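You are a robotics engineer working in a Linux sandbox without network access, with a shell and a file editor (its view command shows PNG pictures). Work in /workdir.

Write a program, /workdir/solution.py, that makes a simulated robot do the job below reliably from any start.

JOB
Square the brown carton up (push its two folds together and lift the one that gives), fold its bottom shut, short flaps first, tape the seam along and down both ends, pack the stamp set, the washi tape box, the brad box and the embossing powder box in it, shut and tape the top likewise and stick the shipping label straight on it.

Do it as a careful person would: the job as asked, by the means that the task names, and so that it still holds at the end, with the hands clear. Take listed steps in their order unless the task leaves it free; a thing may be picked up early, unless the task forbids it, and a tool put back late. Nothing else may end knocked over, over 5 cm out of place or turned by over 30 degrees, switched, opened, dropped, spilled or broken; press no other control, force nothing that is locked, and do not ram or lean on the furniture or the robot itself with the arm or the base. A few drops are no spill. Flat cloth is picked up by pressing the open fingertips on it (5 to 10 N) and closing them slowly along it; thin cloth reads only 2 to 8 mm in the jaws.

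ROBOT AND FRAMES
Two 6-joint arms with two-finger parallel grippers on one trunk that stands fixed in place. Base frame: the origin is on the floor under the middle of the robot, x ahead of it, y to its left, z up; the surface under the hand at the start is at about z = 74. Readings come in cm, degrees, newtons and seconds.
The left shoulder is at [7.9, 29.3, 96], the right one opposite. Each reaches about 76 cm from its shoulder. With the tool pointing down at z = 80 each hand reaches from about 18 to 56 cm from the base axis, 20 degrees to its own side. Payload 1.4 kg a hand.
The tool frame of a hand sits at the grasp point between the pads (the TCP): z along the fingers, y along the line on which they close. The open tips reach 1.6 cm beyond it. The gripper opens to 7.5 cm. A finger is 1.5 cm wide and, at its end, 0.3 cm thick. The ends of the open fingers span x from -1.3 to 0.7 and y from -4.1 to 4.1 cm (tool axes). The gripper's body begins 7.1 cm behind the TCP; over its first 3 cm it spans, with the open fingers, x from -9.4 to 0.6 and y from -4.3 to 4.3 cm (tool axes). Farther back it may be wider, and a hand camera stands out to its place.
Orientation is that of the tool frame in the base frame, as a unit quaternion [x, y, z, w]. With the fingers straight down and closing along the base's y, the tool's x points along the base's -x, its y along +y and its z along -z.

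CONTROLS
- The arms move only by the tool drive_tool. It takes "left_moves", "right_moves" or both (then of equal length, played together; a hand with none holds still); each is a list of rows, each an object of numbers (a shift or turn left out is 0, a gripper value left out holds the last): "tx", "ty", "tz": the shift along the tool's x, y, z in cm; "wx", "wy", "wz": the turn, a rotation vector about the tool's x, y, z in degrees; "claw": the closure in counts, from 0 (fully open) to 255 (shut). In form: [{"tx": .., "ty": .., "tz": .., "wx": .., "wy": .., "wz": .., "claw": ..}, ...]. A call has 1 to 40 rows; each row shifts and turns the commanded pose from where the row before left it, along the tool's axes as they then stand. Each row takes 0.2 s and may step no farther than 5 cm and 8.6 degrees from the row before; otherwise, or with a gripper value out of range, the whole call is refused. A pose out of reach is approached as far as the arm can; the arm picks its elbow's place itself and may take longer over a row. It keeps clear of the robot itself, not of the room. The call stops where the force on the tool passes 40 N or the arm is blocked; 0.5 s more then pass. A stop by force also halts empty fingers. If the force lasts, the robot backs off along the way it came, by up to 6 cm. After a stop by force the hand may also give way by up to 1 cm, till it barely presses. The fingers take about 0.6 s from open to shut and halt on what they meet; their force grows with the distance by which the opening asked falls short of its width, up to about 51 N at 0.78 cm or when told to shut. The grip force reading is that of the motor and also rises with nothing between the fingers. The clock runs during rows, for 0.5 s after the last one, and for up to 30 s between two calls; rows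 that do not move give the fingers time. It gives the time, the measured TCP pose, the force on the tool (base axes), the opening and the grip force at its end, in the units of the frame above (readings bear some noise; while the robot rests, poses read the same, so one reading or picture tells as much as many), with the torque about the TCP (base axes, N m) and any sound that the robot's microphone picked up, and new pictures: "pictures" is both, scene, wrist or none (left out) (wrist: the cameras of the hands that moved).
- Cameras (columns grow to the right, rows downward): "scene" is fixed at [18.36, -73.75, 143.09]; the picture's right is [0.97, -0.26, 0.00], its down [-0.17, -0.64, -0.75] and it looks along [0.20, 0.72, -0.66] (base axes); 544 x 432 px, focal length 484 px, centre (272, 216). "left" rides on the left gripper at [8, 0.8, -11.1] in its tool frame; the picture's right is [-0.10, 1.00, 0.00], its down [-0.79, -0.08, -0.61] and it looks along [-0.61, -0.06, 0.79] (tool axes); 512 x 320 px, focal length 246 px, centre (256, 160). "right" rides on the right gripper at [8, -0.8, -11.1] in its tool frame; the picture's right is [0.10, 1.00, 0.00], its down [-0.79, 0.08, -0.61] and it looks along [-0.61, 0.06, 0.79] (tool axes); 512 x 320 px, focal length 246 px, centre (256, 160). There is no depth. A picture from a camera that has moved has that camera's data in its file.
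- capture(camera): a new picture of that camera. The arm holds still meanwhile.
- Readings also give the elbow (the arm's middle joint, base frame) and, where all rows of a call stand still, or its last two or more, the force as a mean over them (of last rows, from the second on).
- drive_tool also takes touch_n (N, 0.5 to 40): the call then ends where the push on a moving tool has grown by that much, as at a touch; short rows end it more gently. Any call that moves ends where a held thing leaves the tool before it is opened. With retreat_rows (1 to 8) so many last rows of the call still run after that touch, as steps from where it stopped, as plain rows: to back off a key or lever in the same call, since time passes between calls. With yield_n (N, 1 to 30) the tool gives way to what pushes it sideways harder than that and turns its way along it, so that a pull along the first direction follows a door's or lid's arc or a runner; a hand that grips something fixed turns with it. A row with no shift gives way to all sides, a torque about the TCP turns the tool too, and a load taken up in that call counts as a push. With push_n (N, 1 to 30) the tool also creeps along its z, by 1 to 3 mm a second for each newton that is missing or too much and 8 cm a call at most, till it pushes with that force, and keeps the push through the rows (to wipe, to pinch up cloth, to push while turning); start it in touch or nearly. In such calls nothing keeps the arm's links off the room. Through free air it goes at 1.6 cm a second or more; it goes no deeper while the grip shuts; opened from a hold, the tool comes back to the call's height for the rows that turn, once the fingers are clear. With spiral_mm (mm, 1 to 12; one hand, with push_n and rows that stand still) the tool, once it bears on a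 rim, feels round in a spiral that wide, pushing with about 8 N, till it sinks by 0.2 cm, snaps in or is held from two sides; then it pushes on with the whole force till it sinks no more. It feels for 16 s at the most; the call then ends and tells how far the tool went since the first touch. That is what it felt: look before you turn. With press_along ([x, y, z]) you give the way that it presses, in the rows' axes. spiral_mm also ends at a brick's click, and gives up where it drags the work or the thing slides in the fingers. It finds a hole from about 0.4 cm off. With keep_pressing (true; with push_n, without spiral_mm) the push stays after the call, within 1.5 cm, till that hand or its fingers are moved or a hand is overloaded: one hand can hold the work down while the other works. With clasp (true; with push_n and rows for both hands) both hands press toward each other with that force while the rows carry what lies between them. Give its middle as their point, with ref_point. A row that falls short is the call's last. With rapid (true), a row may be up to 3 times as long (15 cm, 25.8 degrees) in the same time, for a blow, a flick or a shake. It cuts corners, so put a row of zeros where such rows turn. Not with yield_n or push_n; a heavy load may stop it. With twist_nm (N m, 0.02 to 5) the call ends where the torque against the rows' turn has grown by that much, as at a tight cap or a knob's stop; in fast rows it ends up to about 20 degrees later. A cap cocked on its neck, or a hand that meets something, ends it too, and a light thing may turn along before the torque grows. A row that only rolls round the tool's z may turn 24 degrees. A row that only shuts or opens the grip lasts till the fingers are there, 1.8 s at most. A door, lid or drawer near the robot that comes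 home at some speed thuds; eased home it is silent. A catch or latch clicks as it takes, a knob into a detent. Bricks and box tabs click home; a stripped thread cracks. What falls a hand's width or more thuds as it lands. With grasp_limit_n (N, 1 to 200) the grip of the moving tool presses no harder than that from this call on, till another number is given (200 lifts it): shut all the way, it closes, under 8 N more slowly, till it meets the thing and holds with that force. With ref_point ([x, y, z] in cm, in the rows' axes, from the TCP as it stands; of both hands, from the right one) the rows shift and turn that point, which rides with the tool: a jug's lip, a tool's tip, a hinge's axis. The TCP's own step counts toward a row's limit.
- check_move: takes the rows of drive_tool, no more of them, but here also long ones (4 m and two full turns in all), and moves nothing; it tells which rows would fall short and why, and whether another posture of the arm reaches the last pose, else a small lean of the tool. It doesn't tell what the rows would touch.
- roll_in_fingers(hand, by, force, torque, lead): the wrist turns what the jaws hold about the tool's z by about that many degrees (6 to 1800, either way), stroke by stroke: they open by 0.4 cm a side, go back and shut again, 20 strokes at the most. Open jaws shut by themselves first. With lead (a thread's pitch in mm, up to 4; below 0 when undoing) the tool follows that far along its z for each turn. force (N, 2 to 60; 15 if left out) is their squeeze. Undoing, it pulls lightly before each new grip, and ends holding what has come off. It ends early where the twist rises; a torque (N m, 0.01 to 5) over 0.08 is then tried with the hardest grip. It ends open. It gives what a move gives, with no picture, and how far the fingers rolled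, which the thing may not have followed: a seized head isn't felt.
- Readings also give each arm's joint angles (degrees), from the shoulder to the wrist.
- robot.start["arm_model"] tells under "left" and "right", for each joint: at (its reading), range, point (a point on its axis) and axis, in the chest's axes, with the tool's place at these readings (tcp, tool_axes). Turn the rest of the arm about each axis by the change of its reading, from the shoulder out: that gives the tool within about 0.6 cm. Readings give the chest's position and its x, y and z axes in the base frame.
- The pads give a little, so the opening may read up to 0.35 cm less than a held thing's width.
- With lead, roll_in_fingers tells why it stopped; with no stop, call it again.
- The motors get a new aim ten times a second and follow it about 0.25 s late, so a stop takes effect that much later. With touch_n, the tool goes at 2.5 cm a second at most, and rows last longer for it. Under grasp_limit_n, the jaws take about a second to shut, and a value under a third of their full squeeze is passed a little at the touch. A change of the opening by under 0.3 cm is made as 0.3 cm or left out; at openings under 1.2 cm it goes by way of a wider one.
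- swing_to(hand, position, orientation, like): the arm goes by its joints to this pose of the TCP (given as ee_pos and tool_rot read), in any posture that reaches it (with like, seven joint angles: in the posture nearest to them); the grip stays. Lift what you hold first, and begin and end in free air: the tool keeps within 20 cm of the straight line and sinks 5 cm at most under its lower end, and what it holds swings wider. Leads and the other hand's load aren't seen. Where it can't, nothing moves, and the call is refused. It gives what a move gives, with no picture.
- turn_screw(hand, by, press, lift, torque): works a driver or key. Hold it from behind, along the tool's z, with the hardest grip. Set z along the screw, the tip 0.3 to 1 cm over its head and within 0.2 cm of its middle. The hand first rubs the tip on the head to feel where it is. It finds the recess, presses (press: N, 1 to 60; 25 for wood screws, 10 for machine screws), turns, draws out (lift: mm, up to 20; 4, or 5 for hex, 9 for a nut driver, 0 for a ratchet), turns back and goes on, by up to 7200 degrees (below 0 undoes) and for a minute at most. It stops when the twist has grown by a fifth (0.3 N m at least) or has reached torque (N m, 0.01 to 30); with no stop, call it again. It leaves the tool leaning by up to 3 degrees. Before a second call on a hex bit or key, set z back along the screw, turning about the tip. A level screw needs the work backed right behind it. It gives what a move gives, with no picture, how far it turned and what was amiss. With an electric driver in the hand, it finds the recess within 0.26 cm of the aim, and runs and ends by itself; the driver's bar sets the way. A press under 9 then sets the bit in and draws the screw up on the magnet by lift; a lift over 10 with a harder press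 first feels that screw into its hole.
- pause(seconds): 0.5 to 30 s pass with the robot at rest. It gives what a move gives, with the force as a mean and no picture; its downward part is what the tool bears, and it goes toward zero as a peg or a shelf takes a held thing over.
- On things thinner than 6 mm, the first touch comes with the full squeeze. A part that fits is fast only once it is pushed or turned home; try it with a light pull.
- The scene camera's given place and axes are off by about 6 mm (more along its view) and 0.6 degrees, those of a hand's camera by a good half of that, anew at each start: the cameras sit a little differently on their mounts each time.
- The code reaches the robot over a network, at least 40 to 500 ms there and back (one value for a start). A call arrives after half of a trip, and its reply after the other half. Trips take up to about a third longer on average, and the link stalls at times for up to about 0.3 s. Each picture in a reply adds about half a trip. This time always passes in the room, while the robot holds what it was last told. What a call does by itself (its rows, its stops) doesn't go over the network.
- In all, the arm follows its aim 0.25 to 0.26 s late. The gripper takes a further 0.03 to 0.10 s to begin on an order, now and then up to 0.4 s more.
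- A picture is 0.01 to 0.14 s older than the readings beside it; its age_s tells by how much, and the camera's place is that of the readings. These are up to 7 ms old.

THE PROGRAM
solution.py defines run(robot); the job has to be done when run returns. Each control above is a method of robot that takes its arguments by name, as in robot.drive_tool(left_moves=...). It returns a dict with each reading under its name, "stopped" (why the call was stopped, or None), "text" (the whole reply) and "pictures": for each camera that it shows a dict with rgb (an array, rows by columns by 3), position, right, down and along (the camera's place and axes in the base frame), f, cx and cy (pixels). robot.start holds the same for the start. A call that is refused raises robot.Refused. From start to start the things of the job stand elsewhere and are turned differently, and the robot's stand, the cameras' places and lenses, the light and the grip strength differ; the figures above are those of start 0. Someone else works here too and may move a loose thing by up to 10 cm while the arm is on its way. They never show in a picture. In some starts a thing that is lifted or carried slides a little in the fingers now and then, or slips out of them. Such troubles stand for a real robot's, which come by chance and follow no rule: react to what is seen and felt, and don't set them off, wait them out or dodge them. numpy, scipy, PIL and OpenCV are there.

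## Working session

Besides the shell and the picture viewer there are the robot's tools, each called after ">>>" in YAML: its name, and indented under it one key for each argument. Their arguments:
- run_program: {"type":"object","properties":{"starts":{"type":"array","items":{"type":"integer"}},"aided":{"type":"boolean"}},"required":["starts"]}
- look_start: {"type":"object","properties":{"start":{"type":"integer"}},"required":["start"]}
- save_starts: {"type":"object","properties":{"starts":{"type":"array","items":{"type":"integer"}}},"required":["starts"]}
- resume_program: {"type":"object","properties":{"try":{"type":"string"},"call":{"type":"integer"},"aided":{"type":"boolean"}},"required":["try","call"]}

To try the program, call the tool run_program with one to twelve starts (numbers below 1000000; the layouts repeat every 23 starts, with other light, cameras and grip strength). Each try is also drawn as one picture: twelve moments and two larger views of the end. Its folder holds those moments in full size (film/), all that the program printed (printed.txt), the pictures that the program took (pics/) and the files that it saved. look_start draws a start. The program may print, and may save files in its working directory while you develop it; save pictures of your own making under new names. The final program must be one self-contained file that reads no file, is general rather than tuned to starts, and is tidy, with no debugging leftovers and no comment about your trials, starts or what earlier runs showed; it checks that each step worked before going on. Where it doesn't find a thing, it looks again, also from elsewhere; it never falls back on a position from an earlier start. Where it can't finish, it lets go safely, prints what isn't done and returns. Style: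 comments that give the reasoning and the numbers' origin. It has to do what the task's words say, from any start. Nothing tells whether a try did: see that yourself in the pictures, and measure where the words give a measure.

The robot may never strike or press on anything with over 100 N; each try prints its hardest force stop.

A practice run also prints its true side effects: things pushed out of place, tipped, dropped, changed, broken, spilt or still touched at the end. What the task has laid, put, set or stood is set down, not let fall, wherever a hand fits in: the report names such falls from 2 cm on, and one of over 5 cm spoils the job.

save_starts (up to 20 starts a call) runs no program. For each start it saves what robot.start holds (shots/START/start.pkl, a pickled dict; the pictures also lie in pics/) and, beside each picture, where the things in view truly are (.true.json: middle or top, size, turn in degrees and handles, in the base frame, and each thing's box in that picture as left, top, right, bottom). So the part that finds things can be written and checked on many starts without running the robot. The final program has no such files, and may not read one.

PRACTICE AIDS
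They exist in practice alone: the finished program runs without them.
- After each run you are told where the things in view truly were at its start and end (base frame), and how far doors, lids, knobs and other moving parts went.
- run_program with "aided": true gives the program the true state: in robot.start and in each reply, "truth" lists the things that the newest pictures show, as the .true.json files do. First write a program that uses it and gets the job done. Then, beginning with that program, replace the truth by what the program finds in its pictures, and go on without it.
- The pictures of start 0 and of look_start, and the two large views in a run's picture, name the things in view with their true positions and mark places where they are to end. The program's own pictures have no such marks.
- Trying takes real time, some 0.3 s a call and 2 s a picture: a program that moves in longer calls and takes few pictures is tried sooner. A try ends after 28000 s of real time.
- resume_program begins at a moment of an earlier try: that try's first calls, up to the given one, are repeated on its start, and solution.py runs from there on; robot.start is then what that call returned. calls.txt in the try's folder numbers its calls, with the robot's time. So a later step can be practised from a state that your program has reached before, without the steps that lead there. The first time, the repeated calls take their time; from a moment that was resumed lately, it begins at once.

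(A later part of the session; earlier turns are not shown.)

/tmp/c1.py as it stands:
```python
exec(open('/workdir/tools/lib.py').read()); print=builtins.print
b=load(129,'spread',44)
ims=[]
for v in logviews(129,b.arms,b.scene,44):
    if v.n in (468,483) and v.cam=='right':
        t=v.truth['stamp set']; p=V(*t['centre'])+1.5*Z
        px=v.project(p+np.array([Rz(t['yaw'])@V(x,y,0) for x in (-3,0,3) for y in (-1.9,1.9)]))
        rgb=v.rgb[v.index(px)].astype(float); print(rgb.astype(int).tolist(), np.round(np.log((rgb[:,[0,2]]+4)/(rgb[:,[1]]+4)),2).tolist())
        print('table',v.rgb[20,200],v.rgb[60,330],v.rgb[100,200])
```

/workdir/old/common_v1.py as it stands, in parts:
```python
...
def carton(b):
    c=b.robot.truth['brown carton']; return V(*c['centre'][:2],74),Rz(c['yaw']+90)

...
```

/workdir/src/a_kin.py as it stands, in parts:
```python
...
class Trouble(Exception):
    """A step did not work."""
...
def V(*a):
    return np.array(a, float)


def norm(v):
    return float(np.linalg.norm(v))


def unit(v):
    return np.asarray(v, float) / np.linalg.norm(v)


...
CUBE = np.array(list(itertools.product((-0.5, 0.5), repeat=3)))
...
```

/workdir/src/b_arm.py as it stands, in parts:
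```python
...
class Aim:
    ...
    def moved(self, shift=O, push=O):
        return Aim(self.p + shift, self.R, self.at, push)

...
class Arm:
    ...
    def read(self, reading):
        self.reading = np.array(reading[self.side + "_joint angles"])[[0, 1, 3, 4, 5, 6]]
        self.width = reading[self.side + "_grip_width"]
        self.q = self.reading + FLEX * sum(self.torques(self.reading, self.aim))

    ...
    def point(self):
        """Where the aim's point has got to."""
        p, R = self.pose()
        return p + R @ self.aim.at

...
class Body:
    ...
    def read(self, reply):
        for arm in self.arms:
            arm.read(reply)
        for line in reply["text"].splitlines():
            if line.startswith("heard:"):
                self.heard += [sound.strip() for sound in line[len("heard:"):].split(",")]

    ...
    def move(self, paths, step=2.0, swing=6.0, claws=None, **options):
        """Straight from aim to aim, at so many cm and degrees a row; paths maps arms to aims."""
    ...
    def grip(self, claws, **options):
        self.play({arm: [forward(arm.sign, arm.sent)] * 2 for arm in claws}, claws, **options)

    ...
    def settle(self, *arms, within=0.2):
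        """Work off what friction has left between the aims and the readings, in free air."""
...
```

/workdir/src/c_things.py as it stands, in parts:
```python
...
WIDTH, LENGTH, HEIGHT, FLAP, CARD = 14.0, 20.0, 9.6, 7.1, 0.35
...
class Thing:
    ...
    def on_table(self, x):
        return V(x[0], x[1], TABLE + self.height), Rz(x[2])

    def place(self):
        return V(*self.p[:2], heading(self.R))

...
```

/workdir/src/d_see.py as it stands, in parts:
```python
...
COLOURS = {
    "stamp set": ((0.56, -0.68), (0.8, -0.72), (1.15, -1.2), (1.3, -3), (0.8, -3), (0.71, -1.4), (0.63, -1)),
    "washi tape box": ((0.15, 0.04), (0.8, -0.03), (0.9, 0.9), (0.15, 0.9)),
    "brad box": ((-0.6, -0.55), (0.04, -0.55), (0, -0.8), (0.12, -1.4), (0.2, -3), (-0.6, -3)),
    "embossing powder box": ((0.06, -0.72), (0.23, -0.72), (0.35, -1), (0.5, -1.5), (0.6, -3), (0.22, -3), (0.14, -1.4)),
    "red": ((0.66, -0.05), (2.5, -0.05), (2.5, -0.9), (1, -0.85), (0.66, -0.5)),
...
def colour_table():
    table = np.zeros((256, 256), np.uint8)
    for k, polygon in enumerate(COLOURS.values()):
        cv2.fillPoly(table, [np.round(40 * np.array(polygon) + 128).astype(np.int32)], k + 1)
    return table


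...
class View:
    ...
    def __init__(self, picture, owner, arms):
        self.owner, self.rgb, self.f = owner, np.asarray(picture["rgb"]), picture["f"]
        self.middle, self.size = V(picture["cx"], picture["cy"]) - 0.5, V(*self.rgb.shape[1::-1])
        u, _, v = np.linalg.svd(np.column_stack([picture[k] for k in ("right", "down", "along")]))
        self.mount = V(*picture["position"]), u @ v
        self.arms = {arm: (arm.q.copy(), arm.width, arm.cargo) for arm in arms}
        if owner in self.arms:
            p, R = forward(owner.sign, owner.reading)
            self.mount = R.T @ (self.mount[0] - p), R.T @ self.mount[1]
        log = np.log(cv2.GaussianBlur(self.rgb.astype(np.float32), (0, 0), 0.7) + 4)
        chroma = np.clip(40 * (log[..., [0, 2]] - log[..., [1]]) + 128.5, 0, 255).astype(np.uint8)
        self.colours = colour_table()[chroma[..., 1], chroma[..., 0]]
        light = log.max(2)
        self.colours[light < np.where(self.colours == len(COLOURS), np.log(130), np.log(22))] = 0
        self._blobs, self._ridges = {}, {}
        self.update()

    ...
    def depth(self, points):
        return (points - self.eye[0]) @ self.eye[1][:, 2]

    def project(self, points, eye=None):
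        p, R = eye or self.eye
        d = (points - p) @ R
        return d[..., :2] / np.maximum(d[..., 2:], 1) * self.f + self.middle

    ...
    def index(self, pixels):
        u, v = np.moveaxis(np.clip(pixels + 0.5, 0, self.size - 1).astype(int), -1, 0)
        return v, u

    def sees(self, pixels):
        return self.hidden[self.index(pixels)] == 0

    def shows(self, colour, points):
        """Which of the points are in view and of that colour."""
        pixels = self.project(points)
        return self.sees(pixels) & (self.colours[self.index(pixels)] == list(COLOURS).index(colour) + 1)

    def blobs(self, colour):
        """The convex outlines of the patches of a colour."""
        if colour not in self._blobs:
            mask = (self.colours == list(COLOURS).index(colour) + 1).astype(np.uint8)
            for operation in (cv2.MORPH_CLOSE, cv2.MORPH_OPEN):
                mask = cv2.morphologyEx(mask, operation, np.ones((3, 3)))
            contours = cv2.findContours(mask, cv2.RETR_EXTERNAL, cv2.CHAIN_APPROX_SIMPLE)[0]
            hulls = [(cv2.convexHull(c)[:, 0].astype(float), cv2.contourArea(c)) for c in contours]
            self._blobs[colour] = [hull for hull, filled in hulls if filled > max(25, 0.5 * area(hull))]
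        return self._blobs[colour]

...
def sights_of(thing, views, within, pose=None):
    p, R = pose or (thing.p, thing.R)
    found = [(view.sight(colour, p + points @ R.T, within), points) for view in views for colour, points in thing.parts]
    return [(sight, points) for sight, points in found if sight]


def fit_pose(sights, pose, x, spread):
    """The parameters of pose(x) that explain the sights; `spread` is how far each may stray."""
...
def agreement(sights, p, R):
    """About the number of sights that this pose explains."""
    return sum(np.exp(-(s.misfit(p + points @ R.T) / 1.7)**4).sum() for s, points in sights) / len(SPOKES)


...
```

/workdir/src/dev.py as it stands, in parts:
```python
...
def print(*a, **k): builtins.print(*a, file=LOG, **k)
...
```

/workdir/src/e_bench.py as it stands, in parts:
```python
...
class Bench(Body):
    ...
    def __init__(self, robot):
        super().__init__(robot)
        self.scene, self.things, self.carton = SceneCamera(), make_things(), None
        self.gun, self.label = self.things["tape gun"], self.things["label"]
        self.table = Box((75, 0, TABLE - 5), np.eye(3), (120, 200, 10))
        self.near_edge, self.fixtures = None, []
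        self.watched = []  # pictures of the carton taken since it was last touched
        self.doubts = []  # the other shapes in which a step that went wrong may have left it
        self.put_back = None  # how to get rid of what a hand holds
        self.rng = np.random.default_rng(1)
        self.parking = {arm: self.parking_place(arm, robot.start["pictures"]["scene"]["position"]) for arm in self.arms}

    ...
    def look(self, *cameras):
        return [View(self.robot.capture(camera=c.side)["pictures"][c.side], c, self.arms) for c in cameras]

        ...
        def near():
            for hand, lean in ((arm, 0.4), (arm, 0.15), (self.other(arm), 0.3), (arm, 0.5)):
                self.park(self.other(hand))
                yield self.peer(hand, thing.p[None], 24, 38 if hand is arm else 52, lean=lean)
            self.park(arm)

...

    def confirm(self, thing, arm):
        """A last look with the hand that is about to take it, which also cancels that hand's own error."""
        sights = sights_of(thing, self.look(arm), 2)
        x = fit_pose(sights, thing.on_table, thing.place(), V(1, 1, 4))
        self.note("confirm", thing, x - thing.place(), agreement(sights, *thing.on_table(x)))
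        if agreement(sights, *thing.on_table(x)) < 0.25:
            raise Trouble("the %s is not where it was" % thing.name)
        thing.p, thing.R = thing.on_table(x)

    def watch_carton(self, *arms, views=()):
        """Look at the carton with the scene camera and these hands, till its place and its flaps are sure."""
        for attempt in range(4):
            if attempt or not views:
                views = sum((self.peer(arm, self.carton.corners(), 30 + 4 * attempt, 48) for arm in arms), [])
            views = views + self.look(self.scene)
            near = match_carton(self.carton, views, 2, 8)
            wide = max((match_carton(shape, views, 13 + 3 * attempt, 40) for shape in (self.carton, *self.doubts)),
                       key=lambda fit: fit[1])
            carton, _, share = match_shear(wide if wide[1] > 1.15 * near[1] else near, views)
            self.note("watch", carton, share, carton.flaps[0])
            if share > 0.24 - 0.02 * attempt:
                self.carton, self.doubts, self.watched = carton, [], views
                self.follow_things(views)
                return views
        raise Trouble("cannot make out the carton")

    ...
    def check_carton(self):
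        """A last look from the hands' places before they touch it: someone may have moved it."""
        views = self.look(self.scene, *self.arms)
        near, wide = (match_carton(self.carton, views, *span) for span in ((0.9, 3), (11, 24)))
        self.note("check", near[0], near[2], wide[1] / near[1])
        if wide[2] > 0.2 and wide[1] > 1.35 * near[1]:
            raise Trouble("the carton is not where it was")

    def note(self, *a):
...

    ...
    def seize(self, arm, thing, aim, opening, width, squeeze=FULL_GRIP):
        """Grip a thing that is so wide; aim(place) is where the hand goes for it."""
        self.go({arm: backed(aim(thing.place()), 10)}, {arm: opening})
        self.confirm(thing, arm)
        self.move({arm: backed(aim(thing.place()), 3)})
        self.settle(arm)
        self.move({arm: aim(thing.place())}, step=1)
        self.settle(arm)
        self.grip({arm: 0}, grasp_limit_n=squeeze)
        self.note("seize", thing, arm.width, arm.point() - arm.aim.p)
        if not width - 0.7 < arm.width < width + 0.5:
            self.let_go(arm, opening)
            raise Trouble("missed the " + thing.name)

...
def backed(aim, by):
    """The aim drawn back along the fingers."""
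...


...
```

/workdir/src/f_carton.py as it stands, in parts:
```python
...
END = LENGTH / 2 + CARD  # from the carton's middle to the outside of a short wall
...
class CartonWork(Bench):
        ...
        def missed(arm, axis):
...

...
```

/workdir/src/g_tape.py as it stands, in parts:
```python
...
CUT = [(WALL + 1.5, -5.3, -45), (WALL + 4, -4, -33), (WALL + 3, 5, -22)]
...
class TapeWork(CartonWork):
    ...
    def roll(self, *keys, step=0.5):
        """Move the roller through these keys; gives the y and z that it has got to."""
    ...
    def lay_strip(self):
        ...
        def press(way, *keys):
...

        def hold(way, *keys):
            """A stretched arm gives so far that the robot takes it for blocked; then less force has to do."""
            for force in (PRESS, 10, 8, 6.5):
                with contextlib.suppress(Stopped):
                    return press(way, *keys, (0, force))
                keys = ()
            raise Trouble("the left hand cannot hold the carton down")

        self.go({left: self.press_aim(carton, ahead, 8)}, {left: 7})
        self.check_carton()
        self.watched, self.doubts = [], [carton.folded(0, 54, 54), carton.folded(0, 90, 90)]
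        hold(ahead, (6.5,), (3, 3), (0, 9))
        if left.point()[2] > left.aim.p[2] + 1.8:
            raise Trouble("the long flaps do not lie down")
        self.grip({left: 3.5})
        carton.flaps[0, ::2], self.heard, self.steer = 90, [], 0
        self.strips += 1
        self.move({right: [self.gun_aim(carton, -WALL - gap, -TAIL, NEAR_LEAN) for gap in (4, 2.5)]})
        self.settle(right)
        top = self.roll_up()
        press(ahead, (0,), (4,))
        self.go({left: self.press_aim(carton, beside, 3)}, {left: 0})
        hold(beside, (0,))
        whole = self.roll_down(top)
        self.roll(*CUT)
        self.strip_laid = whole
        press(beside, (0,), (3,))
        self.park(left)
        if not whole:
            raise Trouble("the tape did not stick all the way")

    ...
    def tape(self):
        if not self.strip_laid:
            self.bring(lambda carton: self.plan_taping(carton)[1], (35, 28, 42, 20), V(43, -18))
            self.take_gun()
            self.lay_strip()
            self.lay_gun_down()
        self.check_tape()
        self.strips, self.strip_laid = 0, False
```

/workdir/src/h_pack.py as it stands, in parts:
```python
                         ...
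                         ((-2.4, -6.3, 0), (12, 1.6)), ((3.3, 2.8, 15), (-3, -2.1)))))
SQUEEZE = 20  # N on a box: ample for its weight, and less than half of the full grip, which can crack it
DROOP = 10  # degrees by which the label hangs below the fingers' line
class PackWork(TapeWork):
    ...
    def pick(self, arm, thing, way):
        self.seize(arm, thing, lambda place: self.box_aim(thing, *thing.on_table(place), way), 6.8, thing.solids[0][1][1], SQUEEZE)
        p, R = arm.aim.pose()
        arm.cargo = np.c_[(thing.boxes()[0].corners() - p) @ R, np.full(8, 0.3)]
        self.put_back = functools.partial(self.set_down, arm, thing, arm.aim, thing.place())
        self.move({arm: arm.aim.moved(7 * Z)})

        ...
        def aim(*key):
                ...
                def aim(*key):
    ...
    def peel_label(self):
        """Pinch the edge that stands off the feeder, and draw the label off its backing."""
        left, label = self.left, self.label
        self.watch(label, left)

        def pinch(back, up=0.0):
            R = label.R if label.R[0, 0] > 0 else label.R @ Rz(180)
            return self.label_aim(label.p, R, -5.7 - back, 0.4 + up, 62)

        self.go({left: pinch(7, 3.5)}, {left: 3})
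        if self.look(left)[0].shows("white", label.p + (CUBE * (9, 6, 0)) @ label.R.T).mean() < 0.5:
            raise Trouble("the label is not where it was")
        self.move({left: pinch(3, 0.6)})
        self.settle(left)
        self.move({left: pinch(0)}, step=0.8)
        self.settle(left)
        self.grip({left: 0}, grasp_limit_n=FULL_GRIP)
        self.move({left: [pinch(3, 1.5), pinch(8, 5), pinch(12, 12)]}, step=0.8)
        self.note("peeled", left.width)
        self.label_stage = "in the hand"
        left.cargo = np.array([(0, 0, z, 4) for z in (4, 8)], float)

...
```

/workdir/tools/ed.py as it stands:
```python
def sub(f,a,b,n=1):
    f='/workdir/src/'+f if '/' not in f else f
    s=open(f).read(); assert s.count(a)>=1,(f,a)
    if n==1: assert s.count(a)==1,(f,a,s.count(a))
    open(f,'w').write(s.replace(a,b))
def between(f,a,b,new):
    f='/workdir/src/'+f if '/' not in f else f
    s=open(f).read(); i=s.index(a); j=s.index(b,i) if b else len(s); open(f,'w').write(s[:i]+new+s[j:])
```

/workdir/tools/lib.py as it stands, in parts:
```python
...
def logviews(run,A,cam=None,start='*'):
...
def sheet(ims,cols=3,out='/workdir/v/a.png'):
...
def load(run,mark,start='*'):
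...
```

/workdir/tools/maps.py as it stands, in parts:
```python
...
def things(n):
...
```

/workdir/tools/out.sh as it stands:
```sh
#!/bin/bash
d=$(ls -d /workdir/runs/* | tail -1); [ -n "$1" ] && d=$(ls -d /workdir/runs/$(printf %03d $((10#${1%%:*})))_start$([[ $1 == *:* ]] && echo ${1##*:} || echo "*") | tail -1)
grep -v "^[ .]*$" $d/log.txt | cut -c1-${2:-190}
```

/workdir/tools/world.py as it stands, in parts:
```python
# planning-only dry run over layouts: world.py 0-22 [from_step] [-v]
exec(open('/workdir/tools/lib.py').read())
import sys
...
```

```bash
cd /workdir && cat > /tmp/e4.py <<'E'
exec(open('tools/ed.py').read())
d='src/d_see.py'
sub(d,'''        self._blobs, self._ridges = {}, {}
''','''        # In bright light the red channel clips, and an orange face is then redder than it reads.
        clipped = (self.rgb[..., 0] > 244) & (self.rgb[..., 1] < 200)
        self.unclipped = colour_table()[chroma[..., 1], np.minimum(chroma[..., 0], 247) + 8] * clipped
        self._blobs, self._ridges = {}, {}
''')
between(d,'''    def shows(self, colour, points):''','''            for operation in (cv2.MORPH_CLOSE, cv2.MORPH_OPEN):
                mask''','''    def mask(self, colour):
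        k = list(COLOURS).index(colour) + 1
        return (self.colours == k) | (self.unclipped == k)

    def shows(self, colour, points):
        """Which of the points are in view and of that colour."""
        pixels = self.project(points)
        return self.sees(pixels) & self.mask(colour)[self.index(pixels)]

    def blobs(self, colour):
        """The convex outlines of the patches of a colour."""
        if colour not in self._blobs:
            mask = self.mask(colour).astype(np.uint8)
''')
e='src/e_bench.py'
sub(e,'''        self.put_back = None  # how''','''        self.missed = {}  # by name, the place at which a last look has not shown a thing
        self.put_back = None  # how''')
between(e,'''    def confirm(self, thing, arm):''','''    def watch_carton(''','''    def verify(self, name, place, seen):
        """A last look can be blinded by glare or shade, so it is overruled once the thing is found there anew."""
        before, self.missed[name] = self.missed.get(name), None if seen else place
        if not seen and (before is None or norm(before - place) > 1.5):
            raise Trouble("the %s is not where it was" % name)
        return seen

    def confirm(self, thing, arm):
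        """A last look with the hand that is about to take it, which also cancels that hand's own error."""
        sights = sights_of(thing, self.look(arm), 2)
        x = fit_pose(sights, thing.on_table, thing.place(), V(1, 1, 4))
        self.note("confirm", thing, x - thing.place(), agreement(sights, *thing.on_table(x)))
        if self.verify(thing.name, thing.p, agreement(sights, *thing.on_table(x)) > 0.25):
            thing.p, thing.R = thing.on_table(x)

''')
sub(e,'''        if wide[2] > 0.2 and wide[1] > 1.35 * near[1]:
            raise Trouble("the carton is not where it was")
''','''        self.verify("carton", self.carton.p, wide[2] < 0.2 or wide[1] < 1.35 * near[1])
''')
between(e,'''        self.move({arm: backed(aim(thing.place()), 3)})''','''        self.settle(arm)
        self.grip({arm: 0}, grasp''','''        for aside in (0, 0.9, -0.9):  # if a finger comes to stand on the thing, a little to either side
            goal = aim(thing.place())
            goal = goal.moved(aside * goal.R[:, 1])
            self.move({arm: backed(goal, 3)})
            self.settle(arm)
            self.move({arm: backed(goal, 0.6)}, step=1)
            self.note("reach", aside, (goal.p - arm.point()) @ goal.R)
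            if (goal.p - arm.point()) @ goal.R[:, 2] < 1.4:
                break
        self.move({arm: goal})
''')
h='src/h_pack.py'
sub(h,'''SQUEEZE = 20  # N on a box: ample for its weight, and less than half of the full grip, which can crack it''','''SQUEEZE = 30  # N on a box: enough to straighten it in the jaws, while the full 51 N or more can crack it''')
sub(h,'''*thing.on_table(place), way), 6.8, thing.solids[0][1][1], SQUEEZE)''','''*thing.on_table(place), way), 7.3, thing.solids[0][1][1], SQUEEZE)''')
sub(h,'''        if self.look(left)[0].shows("white", label.p + (CUBE * (9, 6, 0)) @ label.R.T).mean() < 0.5:
            raise Trouble("the label is not where it was")
''','''        self.verify("label", label.p, self.look(left)[0].shows("white", label.p + (CUBE * (9, 6, 0)) @ label.R.T).mean() >= 0.5)
''')
g='src/g_tape.py'
sub(g,'''        def hold(way, *keys):''','''        def hold(way, width, *keys):''')
sub(g,'''                    return press(way, *keys, (0, force))
''','''                    press(way, *keys, (0, force))
                    if left.point()[2] > left.aim.p[2] + 1.8:
                        raise Trouble("the long flaps do not lie down")
                    return self.grip({left: width})
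''')
between(g,'''        hold(ahead, (6.5,), (3, 3), (0, 9))''','''        carton.flaps[0, ::2], self.heard''','''        hold(ahead, 3.5, (6.5,), (3, 3), (0, 9))
''')
sub(g,'''        hold(beside, (0,))''','''        hold(beside, 0, (0,))''')
sub(g,'''        self.roll(*CUT)
        self.strip_laid = whole
''','''        try:
            self.roll(*CUT)
        finally:
            self.strip_laid = whole and "snap" in self.heard
''')
sub(g,'''        if not whole:
            raise Trouble("the tape did not stick all the way")''','''        if not self.strip_laid:
            raise Trouble("the tape did not stick all the way")''')
E
python /tmp/e4.py; cat >> /tmp/c1.py <<'E'
        th=b.things['stamp set']; th.p,th.R=th.on_table(V(38.2,8.5,-19)); s=sights_of(th,[v],2); x=fit_pose(s,th.on_table,th.place(),V(1,1,4)); print(x,agreement(s,*th.on_table(x)))
E
python /tmp/c1.py; for f in runs/129_*/log.txt; do grep -A4 "heard (" $f | grep -c "snap"; grep -c "heard (" $f; done | tr '\n' ' '; grep -h " press \[" runs/129_*/log.txt | awk '{print $NF}' | tr -d ']' | sort -n | tail -3;  grep -h "seize" runs/129_*/log.txt | awk '{print $NF}' | tr -d ']' | sort -n | tail -8 | tr '\n' ' '
```

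```text
[[228, 104, 36], [183, 79, 28], [174, 91, 52], [236, 112, 47], [255, 152, 64], [244, 120, 51]] [[0.76, -0.99], [0.81, -0.95], [0.63, -0.53], [0.73, -0.82], [0.51, -0.83], [0.69, -0.81]]
table [231 175 114] [204 155 104] [152 112  72]
[ 38.     8.25 -19.45] 0.846565315648828
[[242, 112, 40], [213, 98, 39], [200, 96, 49], [237, 113, 49], [254, 158, 67], [251, 130, 64]] [[0.75, -0.97], [0.75, -0.86], [0.71, -0.63], [0.72, -0.79], [0.47, -0.82], [0.64, -0.68]]
table [240 183 118] [218 165 110] [156 116  75]
[ 37.99   8.23 -19.26] 0.9194553780517157
3 2 2 2 3 2 2 2 2 2 3 2 3 2 3 2 2 2 2 2 1 2 2 2 0.5
0.7
0.8
0.6 0.7 0.8 0.8 1.7 2.0 2.0 2.0 
```

View /workdir/runs/129_start24/film.png

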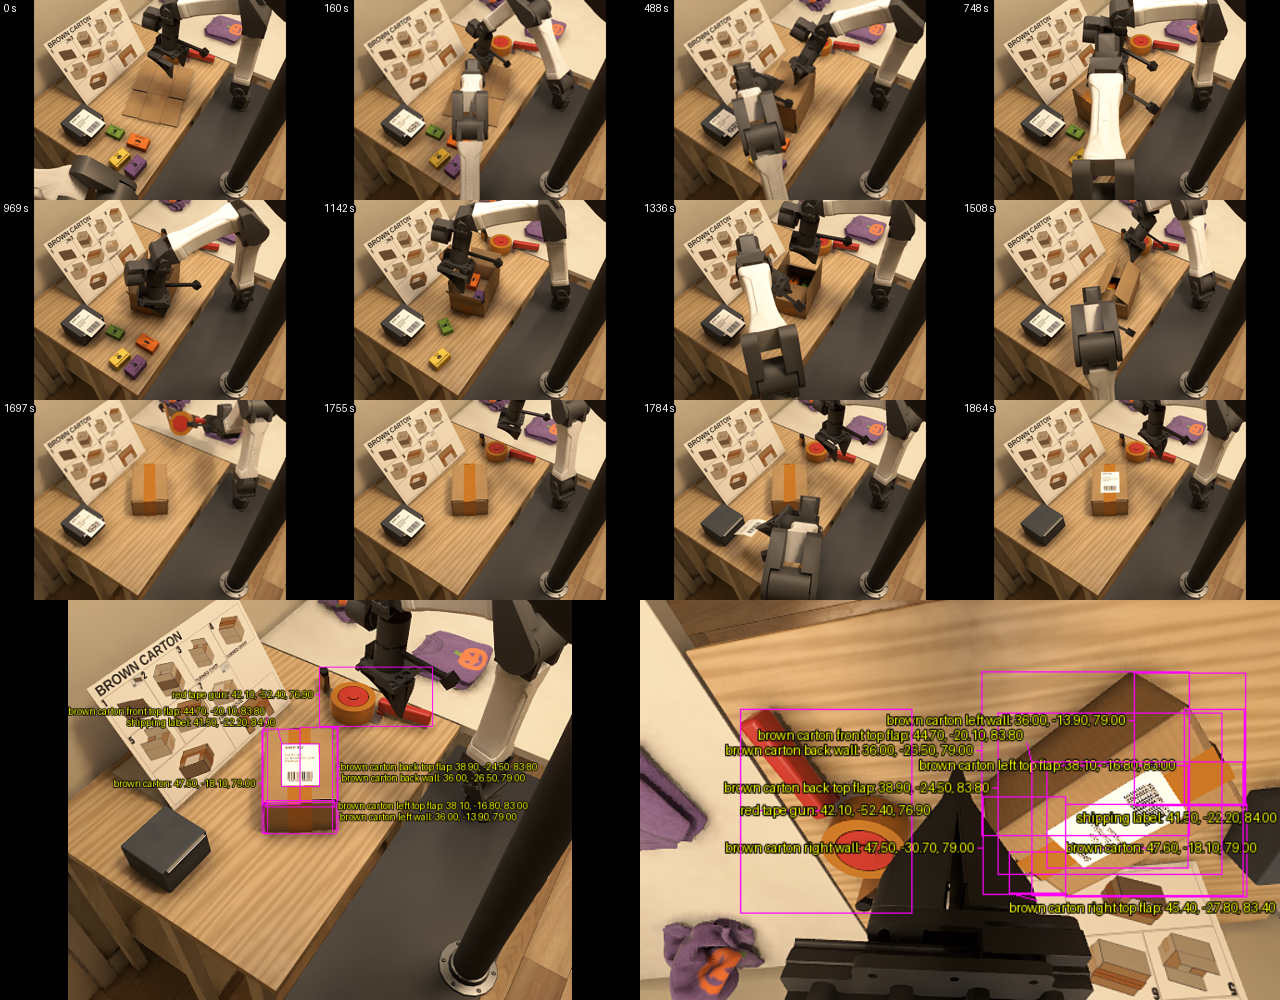

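```bash
cd /workdir && grep -A4 "heard (" runs/129_start24/log.txt | cut -c1-140; grep -n "bare\|MARK taped" runs/129_start24/log.txt | cut -c1-60; cat > /tmp/t1.py <<'E'
exec(open('/workdir/tools/lib.py').read()); print=builtins.print
import sys
run=int(sys.argv[1]); ims=[]
for st in sys.argv[3:]:
    mk=sys.argv[2]
    b=load(run,mk,st); n=b.robot.n; c=b.carton
    vs=[v for v in logviews(run,b.arms,b.scene,st) if n-16<=v.n<=n]
    for sg in (1,-1):
        P=c.p+c.R@V(0,sg*END,HEIGHT/2-2.5); N=sg*c.R[:,1]
        ok=[v for v in vs if v.depth(P)>5 and v.sees(v.project(P[None]))[0] and unit(v.eye[0]-P)@N>-0.1]
        ok.sort(key=lambda v:-unit(v.eye[0]-P)@N*v.f/v.depth(P))
        for v in (ok[:1]+ok[-1:] if ok else []):
            u=v.project(P); r=int(9*v.f/v.depth(P))
            up=v.project(P+Z)-u; a=np.degrees(np.arctan2(up[0],-up[1]))
            M=cv2.getRotationMatrix2D(tuple(map(float,u)),float(a),150/r); M[:,2]+=150-u
            im=cv2.warpAffine(np.ascontiguousarray(v.rgb[...,::-1]),M,(300,300),flags=cv2.INTER_CUBIC)
            im=np.clip(255*(im/255.)**.7,0,255).astype('u1')
            cv2.putText(im,'%s %s %d%s'%(st,'far' if sg>0 else 'near',v.n,v.cam[0]),(3,12),0,.45,(0,255,255),1); ims.append(im)
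sheet(ims,4)
E
python /tmp/t1.py 129 taped2 24 25 28 34
```

```text
#318 heard (rip rip rip rip rip rip rip rip rip rip rip) 
   >>#319 ['heard: rip']
#319 roll (11.9 -5.6 -55 -6 1) [-0.4 10.9 -5.4] 
   >>#320 ['heard: snap']
#320 roll (14.5 5 -22) [0.8 14.9 4.9] 
--
#834 heard (rip rip rip rip rip rip rip rip rip rip rip) 
   >>#835 ['heard: rip, snap, rip']
#835 roll (12.0 -5.6 -55 -6 1) [-0.4 11.3 -5.3] 
   >>#836 ['heard: snap']
#836 roll (14.5 5 -22) [0.7 14.7 5.2] 
151:#337 bare [0.0 0.0 1.0] [21.5 23.0 22.1 20.8 21.3 21.9 2
152:#337 bare [0.0 1.0 0.0] [22.0 21.1 21.9 22.2] 
153:#337 bare [-0.0 -1.0 -0.0] [9.7 11.1 10.5 10.3] 
154:   real 226 s cpu 28 MARK taped1 337 t 706.4
357:#853 bare [0.0 0.0 1.0] [21.4 20.5 21.3 21.5 21.5 20.8 2
358:#853 bare [0.0 1.0 0.0] [20.9 20.0 18.8 18.2] 
359:#853 bare [-0.0 -1.0 -0.0] [9.5 11.6 11.6 7.2] 
360:   real 194 s cpu 28 MARK taped2 853 t 1719.0
```

View /workdir/v/a.png

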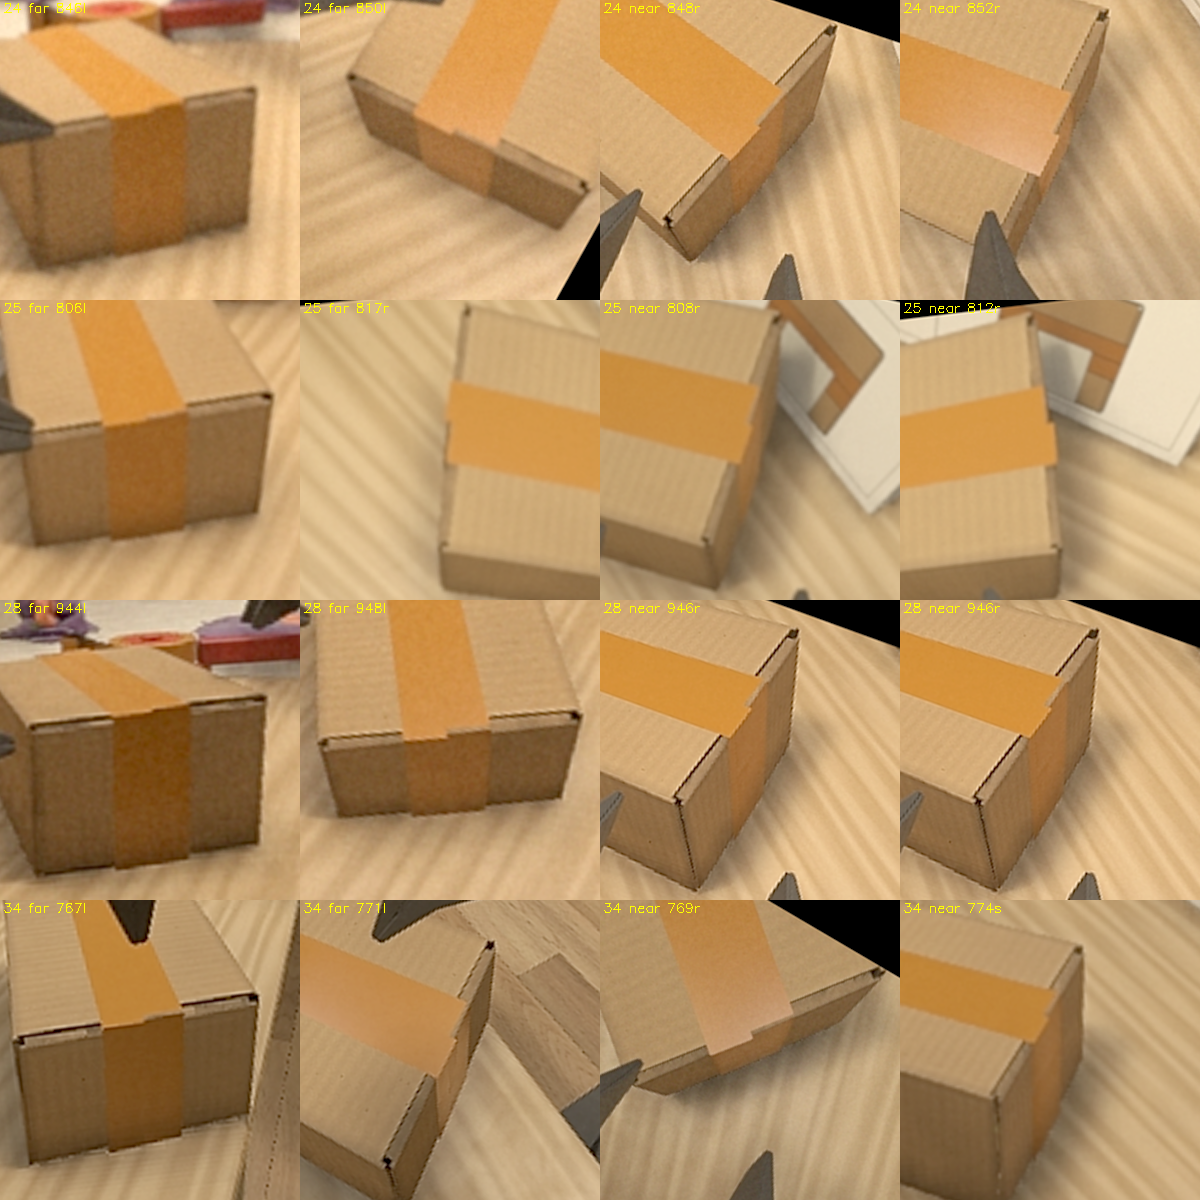

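```bash
cd /workdir && sed -n '/# -* flaps/,$p' src/f_carton.py; tools/out.sh 129:33 150 | sed -n '/MARK closed/,/MARK shut2/p' | grep -v "^#[0-9]* pair" ; tools/out.sh 129:33 150 | grep "^#7[2-4][0-9] pair" | awk 'NR%2==0' 
```

```text
    # --------------------------------------------------------------------- flaps

    @staticmethod
    def flap_aim(arm, carton, way, angle, lever, force=0.0, gap=0.0):
        """A fingertip on the outer face of a flap that stands at this angle, so far from its crease.

        The left hand has the left short flap or the far long one, the right hand the opposite one.
        """
        short, offset, R = way
        out = arm.sign * (Y if short else X)
        crease = out * (LENGTH if short else WIDTH) / 2 + offset * (X if short else Y) + (HEIGHT / 2 - 0.4 * short) * Z
        normal, reach = cos(angle) * out + sin(angle) * Z, cos(angle) * Z - sin(angle) * out
        return Aim(carton.p + carton.R @ (crease + lever * reach + (0.5 + gap) * normal), carton.R @ R @ DOWN,
                   TIP if short else V(0.4, 0, 1.6), -force * carton.R @ (normal + 0.14 * cos(angle) * reach))

    def plan_pair(self, carton, options, keys, walls=()):
        ways, ratings = {}, []
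        boxes = self.obstacles(self.carton) + [carton.boxes()[k] for k in walls]
        for arm in self.arms:
            ways[arm], rating = best(options[arm], lambda way: self.rate(
                arm, [self.flap_aim(arm, carton, way, *key) for key in keys], boxes), 2.6)
            ratings.append(rating)
        gap = self.apart({arm: self.flap_aim(arm, carton, ways[arm], 90, 4.8) for arm in self.arms})
        return ways, min(*ratings, 2 * (gap - 1))

    def plan_shorts(self, carton, spread=0):
        """The backs of the fingers push, since their edges slip; 2.8 cm off the middle the hand fits between the long flaps."""
        options = {arm: [(True, -2.8, Ry(-pitch) @ Rx(-arm.sign * lean)) for lean in leans for pitch in (10, 22, 34)]
                   for arm, leans in zip(self.arms, ((40, 50, 60), (30, 20, 12)))}
        return self.plan_pair(carton, options, ((-spread, 6.2, 0, 5), (-spread, 6, 3), (45, 5.3, 4), (95, 4.8, 4)), (4, 6))

    def plan_longs(self, carton):
        """The hands lean apart, but push at the same place along the seam, or the carton would spin."""
        turns = {self.left: [(out, along, roll) for along in (40, 52, 62) for out, roll in ((15, 90), (8, 50), (0, 0))],
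                 self.right: [(15, along, roll) for roll in (90, 75, 60) for along in (40, 32, 50)]}

        def plan(y):
            options = {arm: [(False, y, Rx(-arm.sign * along) @ Ry(arm.sign * out) @ Rz(-arm.sign * roll))
                             for out, along, roll in turns[arm]] for arm in self.arms}
            return self.plan_pair(carton, options, ((0, 6.2, 0, 5), (0, 6, 5), (45, 5.3, 6), (90, 4.8, 7)))

        return best(map(plan, (0, 3, 5.5)), lambda plan: plan[1], 2.2)[0]

    def fold_pair(self, plan):
        """Fold two opposite flaps by turns: one push alone slides the carton, and of two equal ones only one gives.

        So one fingertip pushes near its flap's edge, while the other bears against its own near the crease.
        """
        carton, (ways, rating) = self.carton, plan
        short = ways[self.left][0]
        if rating < -0.5:
            raise Trouble("the flaps are out of reach")
        self.note("ways", [rotvec(way[2]) for way in ways.values()], ways[self.left][1], rating)
        # A short crease gives at about 12 N cm, a long one at 25; a tip with force to spare would run off the edge.
        high, low, force, full = (5.1, 3, 2.3, 3.5) if short else (5.9, 3.3, 5, 5)
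        across, rests = carton.R[:, int(short)], dict(zip(self.arms, np.minimum(carton.flaps[0, short::2], 40)))

        def aim(arm, *key):
            return self.flap_aim(arm, carton, ways[arm], *key)

        def rested(arm, lever, gap):
            return aim(arm, rests[arm], lever, 0, gap)

        def loaded(arm, share):
            """Where the flap stands once it bears so much of the load that it was last bent with."""
            return rests[arm] + 4 + share * max(0, rests[arm] * (1 / KEPT - 1))

        def reached(arm):
            """The flap's angle by the fingertip on it, and how far that is from the crease."""
            p = arm.point() - aim(arm, 0, 0, 0, -0.5).p
            if math.hypot(p @ across, p[2]) > FLAP + 0.1:
                raise Trouble("a fingertip slid off its flap")
            self.note("pair", arm.side, math.degrees(math.atan2(-arm.sign * p @ across, p[2])) + 5, math.hypot(p @ across, p[2]), carton, carton.R.T @ (arm.point() - arm.aim.p))
            return math.degrees(math.atan2(-arm.sign * p @ across, p[2])) + 5, math.hypot(p @ across, p[2])

        self.begin(rested, (high, 5), (high, 1.5), [carton.folded(int(short), *pair) for pair in itertools.product((15, 50), repeat=2)])
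        for arm, goal in ((self.right, 34), (self.left, 52), (self.right, 66), (self.left, 68)):
            stop, push, angle = self.other(arm), force, loaded(arm, 1)
            held = loaded(stop, 0.67)
            post = aim(stop, held, low, 1)

            def brace(angle, push):
                return post.moved(O, post.push * np.clip(push * cos(angle) / cos(held), 1.5, 1.4 * full))

            self.move({arm: [rested(arm, high, 0.5), rested(arm, high, 0), aim(arm, angle, high, 0.7 * push)],
                       stop: [rested(stop, low, 0.5), rested(stop, low, 0), brace(angle, 0.7 * push)]}, step=0.8)
            origin, (angle, lever), higher = carton.p - stop.point() @ across * across, reached(arm), 0
            while angle < goal:
                # Led along its stiff length, a finger slides down the flap and loses its lever; so it is sent higher.
                higher = np.clip(higher + 0.7 * (high - angle / 120 - lever), 0, FLAP - 0.7 - high)
                self.move({arm: aim(arm, min(92, angle + 12), high - angle / 120 + higher, push), stop: brace(angle + 6, push)}, step=0.7)
                carton.p = origin + stop.point() @ across * across  # if it slides, the bracing tip goes with it
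                before, (angle, lever) = angle, reached(arm)
                push += 0.7 * (angle < before + 5)
                if push > 2 * full:
                    raise Trouble("the flaps jam")
            rests[arm] = KEPT * angle
            self.move({arm: rested(arm, high - 0.4, 0.5), stop: rested(stop, low, 0.5)}, step=0.8)
        # From here on the pushes point down enough for the table to hold the carton.
        self.move(self.both(rested, (5.1, 0.5)), step=0.8)
        self.move(self.both(aim, (60, 5.1, 0.5 * full), (75, 5.1, full)), step=0.7)
        for push in full * V(1.3, 1.6, 2):
            self.move(self.both(aim, (90, 5.1, push)), step=0.7)
            self.note("flat")
            if min(reached(arm)[0] for arm in self.arms) > 84:
                break
        if min(reached(arm)[0] for arm in self.arms) < 72:
            raise Trouble("the flaps do not lie down")
        self.pause(1 if short else 8)
        self.move(self.both(aim, (90, 4.8, 3), (70, 5, 2), (45, 5, 0, 1), (25, 6.2, 0, 4)), step=1)
        carton.flaps[0, short::2] = 54

    @staticmethod
    def deep_aim(arm, carton, inward, up, out=0.0, down=0.0):
        """A fingertip so far in from a short wall and above the rim, with room to go down inside.

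        The left hand, which has far to reach, leans over the wall with the straight edge of its fingers.
        The right one stands upright across the carton; only high up can it lean, and there it must.
        """
        G, high = carton.R, np.clip((up + 1) / 6, 0, 1.5)
        if arm.sign > 0:
            x, R = -1.2, Rx(-np.clip(45 + 5 * up, 24, 45)) @ Rz(-90)
        else:
            x, R = -2.8, Ry(-22 * high) @ Rx(2 + 10 * high)
        return Aim(carton.p + G @ V(x, arm.sign * (LENGTH / 2 - inward), HEIGHT / 2 + up), G @ R @ DOWN,
                   V(0.2, 0, 1.6), G @ V(0, arm.sign * out, -down))

    def rate_deep(self, carton):
        return min(self.rate(arm, [self.deep_aim(arm, carton, *key) for key in ((3, 9), (4, 4), (4, 0.5), (2.4, -4.5))],
                             self.obstacles(self.carton)) for arm in self.arms)

    def bend_shorts(self, most, dwell):
        """A crease keeps about 0.6 of its greatest bend, so the short flaps are pushed far down inside."""
        carton = self.carton

        def aim(arm, *key):
            return self.deep_aim(arm, carton, *key)

        lever = 5.4
        deepest = (lever * sin(most) - 0.5 * cos(most), lever * cos(most) + 0.5 * sin(most) - 0.4, -4 * cos(most), 4 * sin(most))
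        self.begin(aim, (3, 9), (4, 4.5), [carton.folded(1, 60, 60)])
        self.move(self.both(aim, (4.5, 2.5, 0, 1), (4.5, 0.5, 0, 2), (4, -1.5, 0, 3), deepest), step=1)
        self.note("shorts", *[carton.R.T @ (arm.point() - arm.aim.p) for arm in self.arms])
        self.move(self.both(aim, (4, 0.5), (4, -1.5, 0, 2), deepest), step=1)
        self.pause(dwell)
        self.move(self.both(aim, (3.5, -1), (4, 4), (3, 9)), step=1.5)
        carton.flaps[0, 1::2], carton.shear = 88, 90

    def spread_shorts(self):
        """The hand with its camera is longer than the carton, so the short flaps have to lean out."""
        carton, ways = self.carton, self.plan_shorts(self.carton, 40)[0]

        def aim(arm, angle, lever, force=0, gap=0):
            return self.flap_aim(arm, carton, ways[arm], angle, lever, -force, -1 - gap)

        self.begin(aim, (0, 11, 0, 2), (0, 8.5, 0, 2), [carton.folded(1, 0, 0)])
        self.move(self.both(aim, (0, 5.5, 0, 2), (0, 5.5), *[(-angle, 5.5, 3) for angle in (10, 30, 50, 65)]), step=1)
        self.move(self.both(aim, (-35, 5.5), (-10, 8), (0, 11)), step=1.5)
        carton.flaps[0, 1::2] = -26
   real 36 s cpu 5 MARK closed 642 t 1263.8
#647 watch C(41.7,-14.2,-1.9 s90) 0.39 [0.0 -27.0 0.0 -27.0] true(41.6,-13.8,79.0,-1.7) s91 b:90/90/90/90 t:-25/-26/-1/0
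#647 flaps [-3.0 -27.0 0.0 -27.0] true(41.6,-13.8,79.0,-1.7) s91 b:90/90/90/90 t:-25/-26/-1/0
#647 bring -33.4 C(40.0,-14.0,15.0 s90) 3.7 
#652 check C(41.4,-14.0,-1.7 s90) 0.28 1.0 
#655 clamp 20.7 ((38 15) (38 15)) [0.0 0.0 0.1] [-0.5 0.0 -0.6] 
#656 carried true(39.9,-13.6,79.8,15.7) s91 b:90/90/90/90 t:-20/-20/-1/0
#657 carried true(39.9,-13.6,79.0,16.5) s91 b:90/90/90/90 t:-20/-19/-1/0
#664 watch C(40.0,-13.9,16.2 s90) 0.3 [-3.0 -27.0 0.0 -27.0] true(39.9,-13.6,79.0,16.5) s91 b:90/90/90/90 t:-22/-19/-1/0
#664 flaps [-3.0 -24.0 0.0 -21.0] true(39.9,-13.6,79.0,16.5) s91 b:90/90/90/90 t:-22/-19/-1/0
#664 ways ([-39.9 -9.6 -3.5] [29.9 -9.8 2.6]) -2.8 3.7 
#669 check C(39.7,-13.9,16.7 s90) 0.31 1.0 
#705 flat true(39.7,-13.0,79.0,15.9) s91 b:90/90/90/90 t:99/96/-1/0
#712 watch C(39.8,-13.1,16.2 s90) 0.35 [-3.0 54.0 0.0 54.0] true(39.7,-13.0,79.0,15.9) s91 b:90/90/90/90 t:54/52/-1/0
#712 flaps [-3.0 54.0 0.0 51.0] true(39.7,-13.0,79.0,15.9) s91 b:90/90/90/90 t:54/52/-1/0
#716 check C(39.8,-13.5,16.9 s90) 0.37 0.97 
#719 shorts [0.1 -0.6 1.0] [-0.1 -0.7 0.1] true(39.7,-13.0,79.0,15.9) s91 b:90/90/90/90 t:132/142/-1/0
#727 watch C(39.8,-13.4,16.5 s90) 0.35 [-3.0 88.0 0.0 88.0] true(39.7,-13.0,79.0,15.9) s91 b:90/90/90/90 t:80/86/-1/0
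#727 flaps [-3.0 78.0 0.0 84.0] true(39.7,-13.0,79.0,15.9) s91 b:90/90/90/90 t:80/86/-1/0
#727 ways ([-40.0 0.0 0.0] [19.6 -41.8 80.4]) 0 2.7 
#732 check C(39.7,-13.5,17.2 s90) 0.49 1.0 
Trying again: the flaps jam
#755 watch C(39.3,-13.0,18.5 s90) 0.4 [-3.0 78.0 0.0 84.0] true(39.5,-12.8,79.0,18.6) s91 b:90/90/90/90 t:80/86/1/3
#755 flaps [0.0 78.0 3.0 81.0] true(39.5,-12.8,79.0,18.6) s91 b:90/90/90/90 t:80/86/1/3
#755 flaps [0.0 78.0 3.0 81.0] true(39.5,-12.8,79.0,18.6) s91 b:90/90/90/90 t:80/86/1/3
#759 check C(39.5,-13.5,19.5 s90) 0.38 1.1 
#762 shorts [0.3 -0.6 0.9] [-0.3 -0.9 0.2] true(39.5,-12.8,79.0,18.6) s91 b:90/90/90/90 t:132/142/1/3
#770 watch C(39.9,-13.1,18.8 s90) 0.33 [0.0 88.0 3.0 88.0] true(39.5,-12.8,79.0,18.6) s91 b:90/90/90/90 t:80/86/1/3
#770 flaps [0.0 84.0 3.0 87.0] true(39.5,-12.8,79.0,18.6) s91 b:90/90/90/90 t:80/86/1/3
#770 ways ([-40.0 0.0 0.0] [19.6 -41.8 80.4]) 0 3.8 
#774 check C(39.4,-12.7,18.4 s90) 0.5 1.0 
Trying again: the flaps jam
#797 watch C(40.0,-12.9,20.2 s90) 0.41 [0.0 84.0 3.0 87.0] true(39.5,-12.6,79.0,20.4) s91 b:90/90/90/90 t:80/86/1/5
#797 flaps [3.0 84.0 3.0 87.0] true(39.5,-12.6,79.0,20.4) s91 b:90/90/90/90 t:80/86/1/5
#797 flaps [3.0 84.0 3.0 87.0] true(39.5,-12.6,79.0,20.4) s91 b:90/90/90/90 t:80/86/1/5
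#801 check C(40.1,-12.9,20.9 s90) 0.41 0.99 
#804 shorts [0.2 -0.5 0.8] [-0.3 -0.8 0.4] true(39.5,-12.6,79.0,20.4) s91 b:90/90/90/90 t:132/142/-1/5
#812 watch C(39.5,-13.0,18.9 s90) 0.29 [3.0 88.0 3.0 88.0] true(39.5,-12.6,79.0,20.4) s91 b:90/90/90/90 t:90/86/-2/5
#812 flaps [-6.0 93.0 6.0 87.0] true(39.5,-12.6,79.0,20.4) s91 b:90/90/90/90 t:90/86/-2/5
#812 ways ([-40.0 0.0 0.0] [19.6 -41.8 80.4]) 0 3.8 
#817 check C(39.6,-13.5,21.2 s90) 0.44 1.1 
#844 flat true(39.5,-12.6,79.0,20.4) s91 b:90/90/90/90 t:90/86/90/90
#851 watch C(39.5,-12.9,20.6 s90) 0.33 [54.0 93.0 54.0 87.0] true(39.5,-12.6,79.0,20.4) s91 b:90/90/90/90 t:90/87/53/53
#851 flaps [51.0 93.0 57.0 87.0] true(39.5,-12.6,79.0,20.4) s91 b:90/90/90/90 t:90/87/53/53
   real 504 s cpu 103 MARK shut2 851 t 1735.3
#737 pair right 8.0 5.5 C(39.7,-13.5,16.5 s90) [-0.8 -0.1 -0.7] 
#739 pair right 9.9 5.5 C(39.6,-13.5,16.5 s90) [-1.4 -0.1 -0.6] 
#741 pair right 10.2 5.4 C(39.6,-13.5,16.5 s90) [-1.4 -0.1 -0.7] 
#743 pair right 10.4 5.4 C(39.6,-13.5,16.5 s90) [-1.4 -0.2 -0.6] 
#745 pair right 11.3 5.4 C(39.6,-13.5,16.5 s90) [-1.4 -0.2 -0.7] 
```

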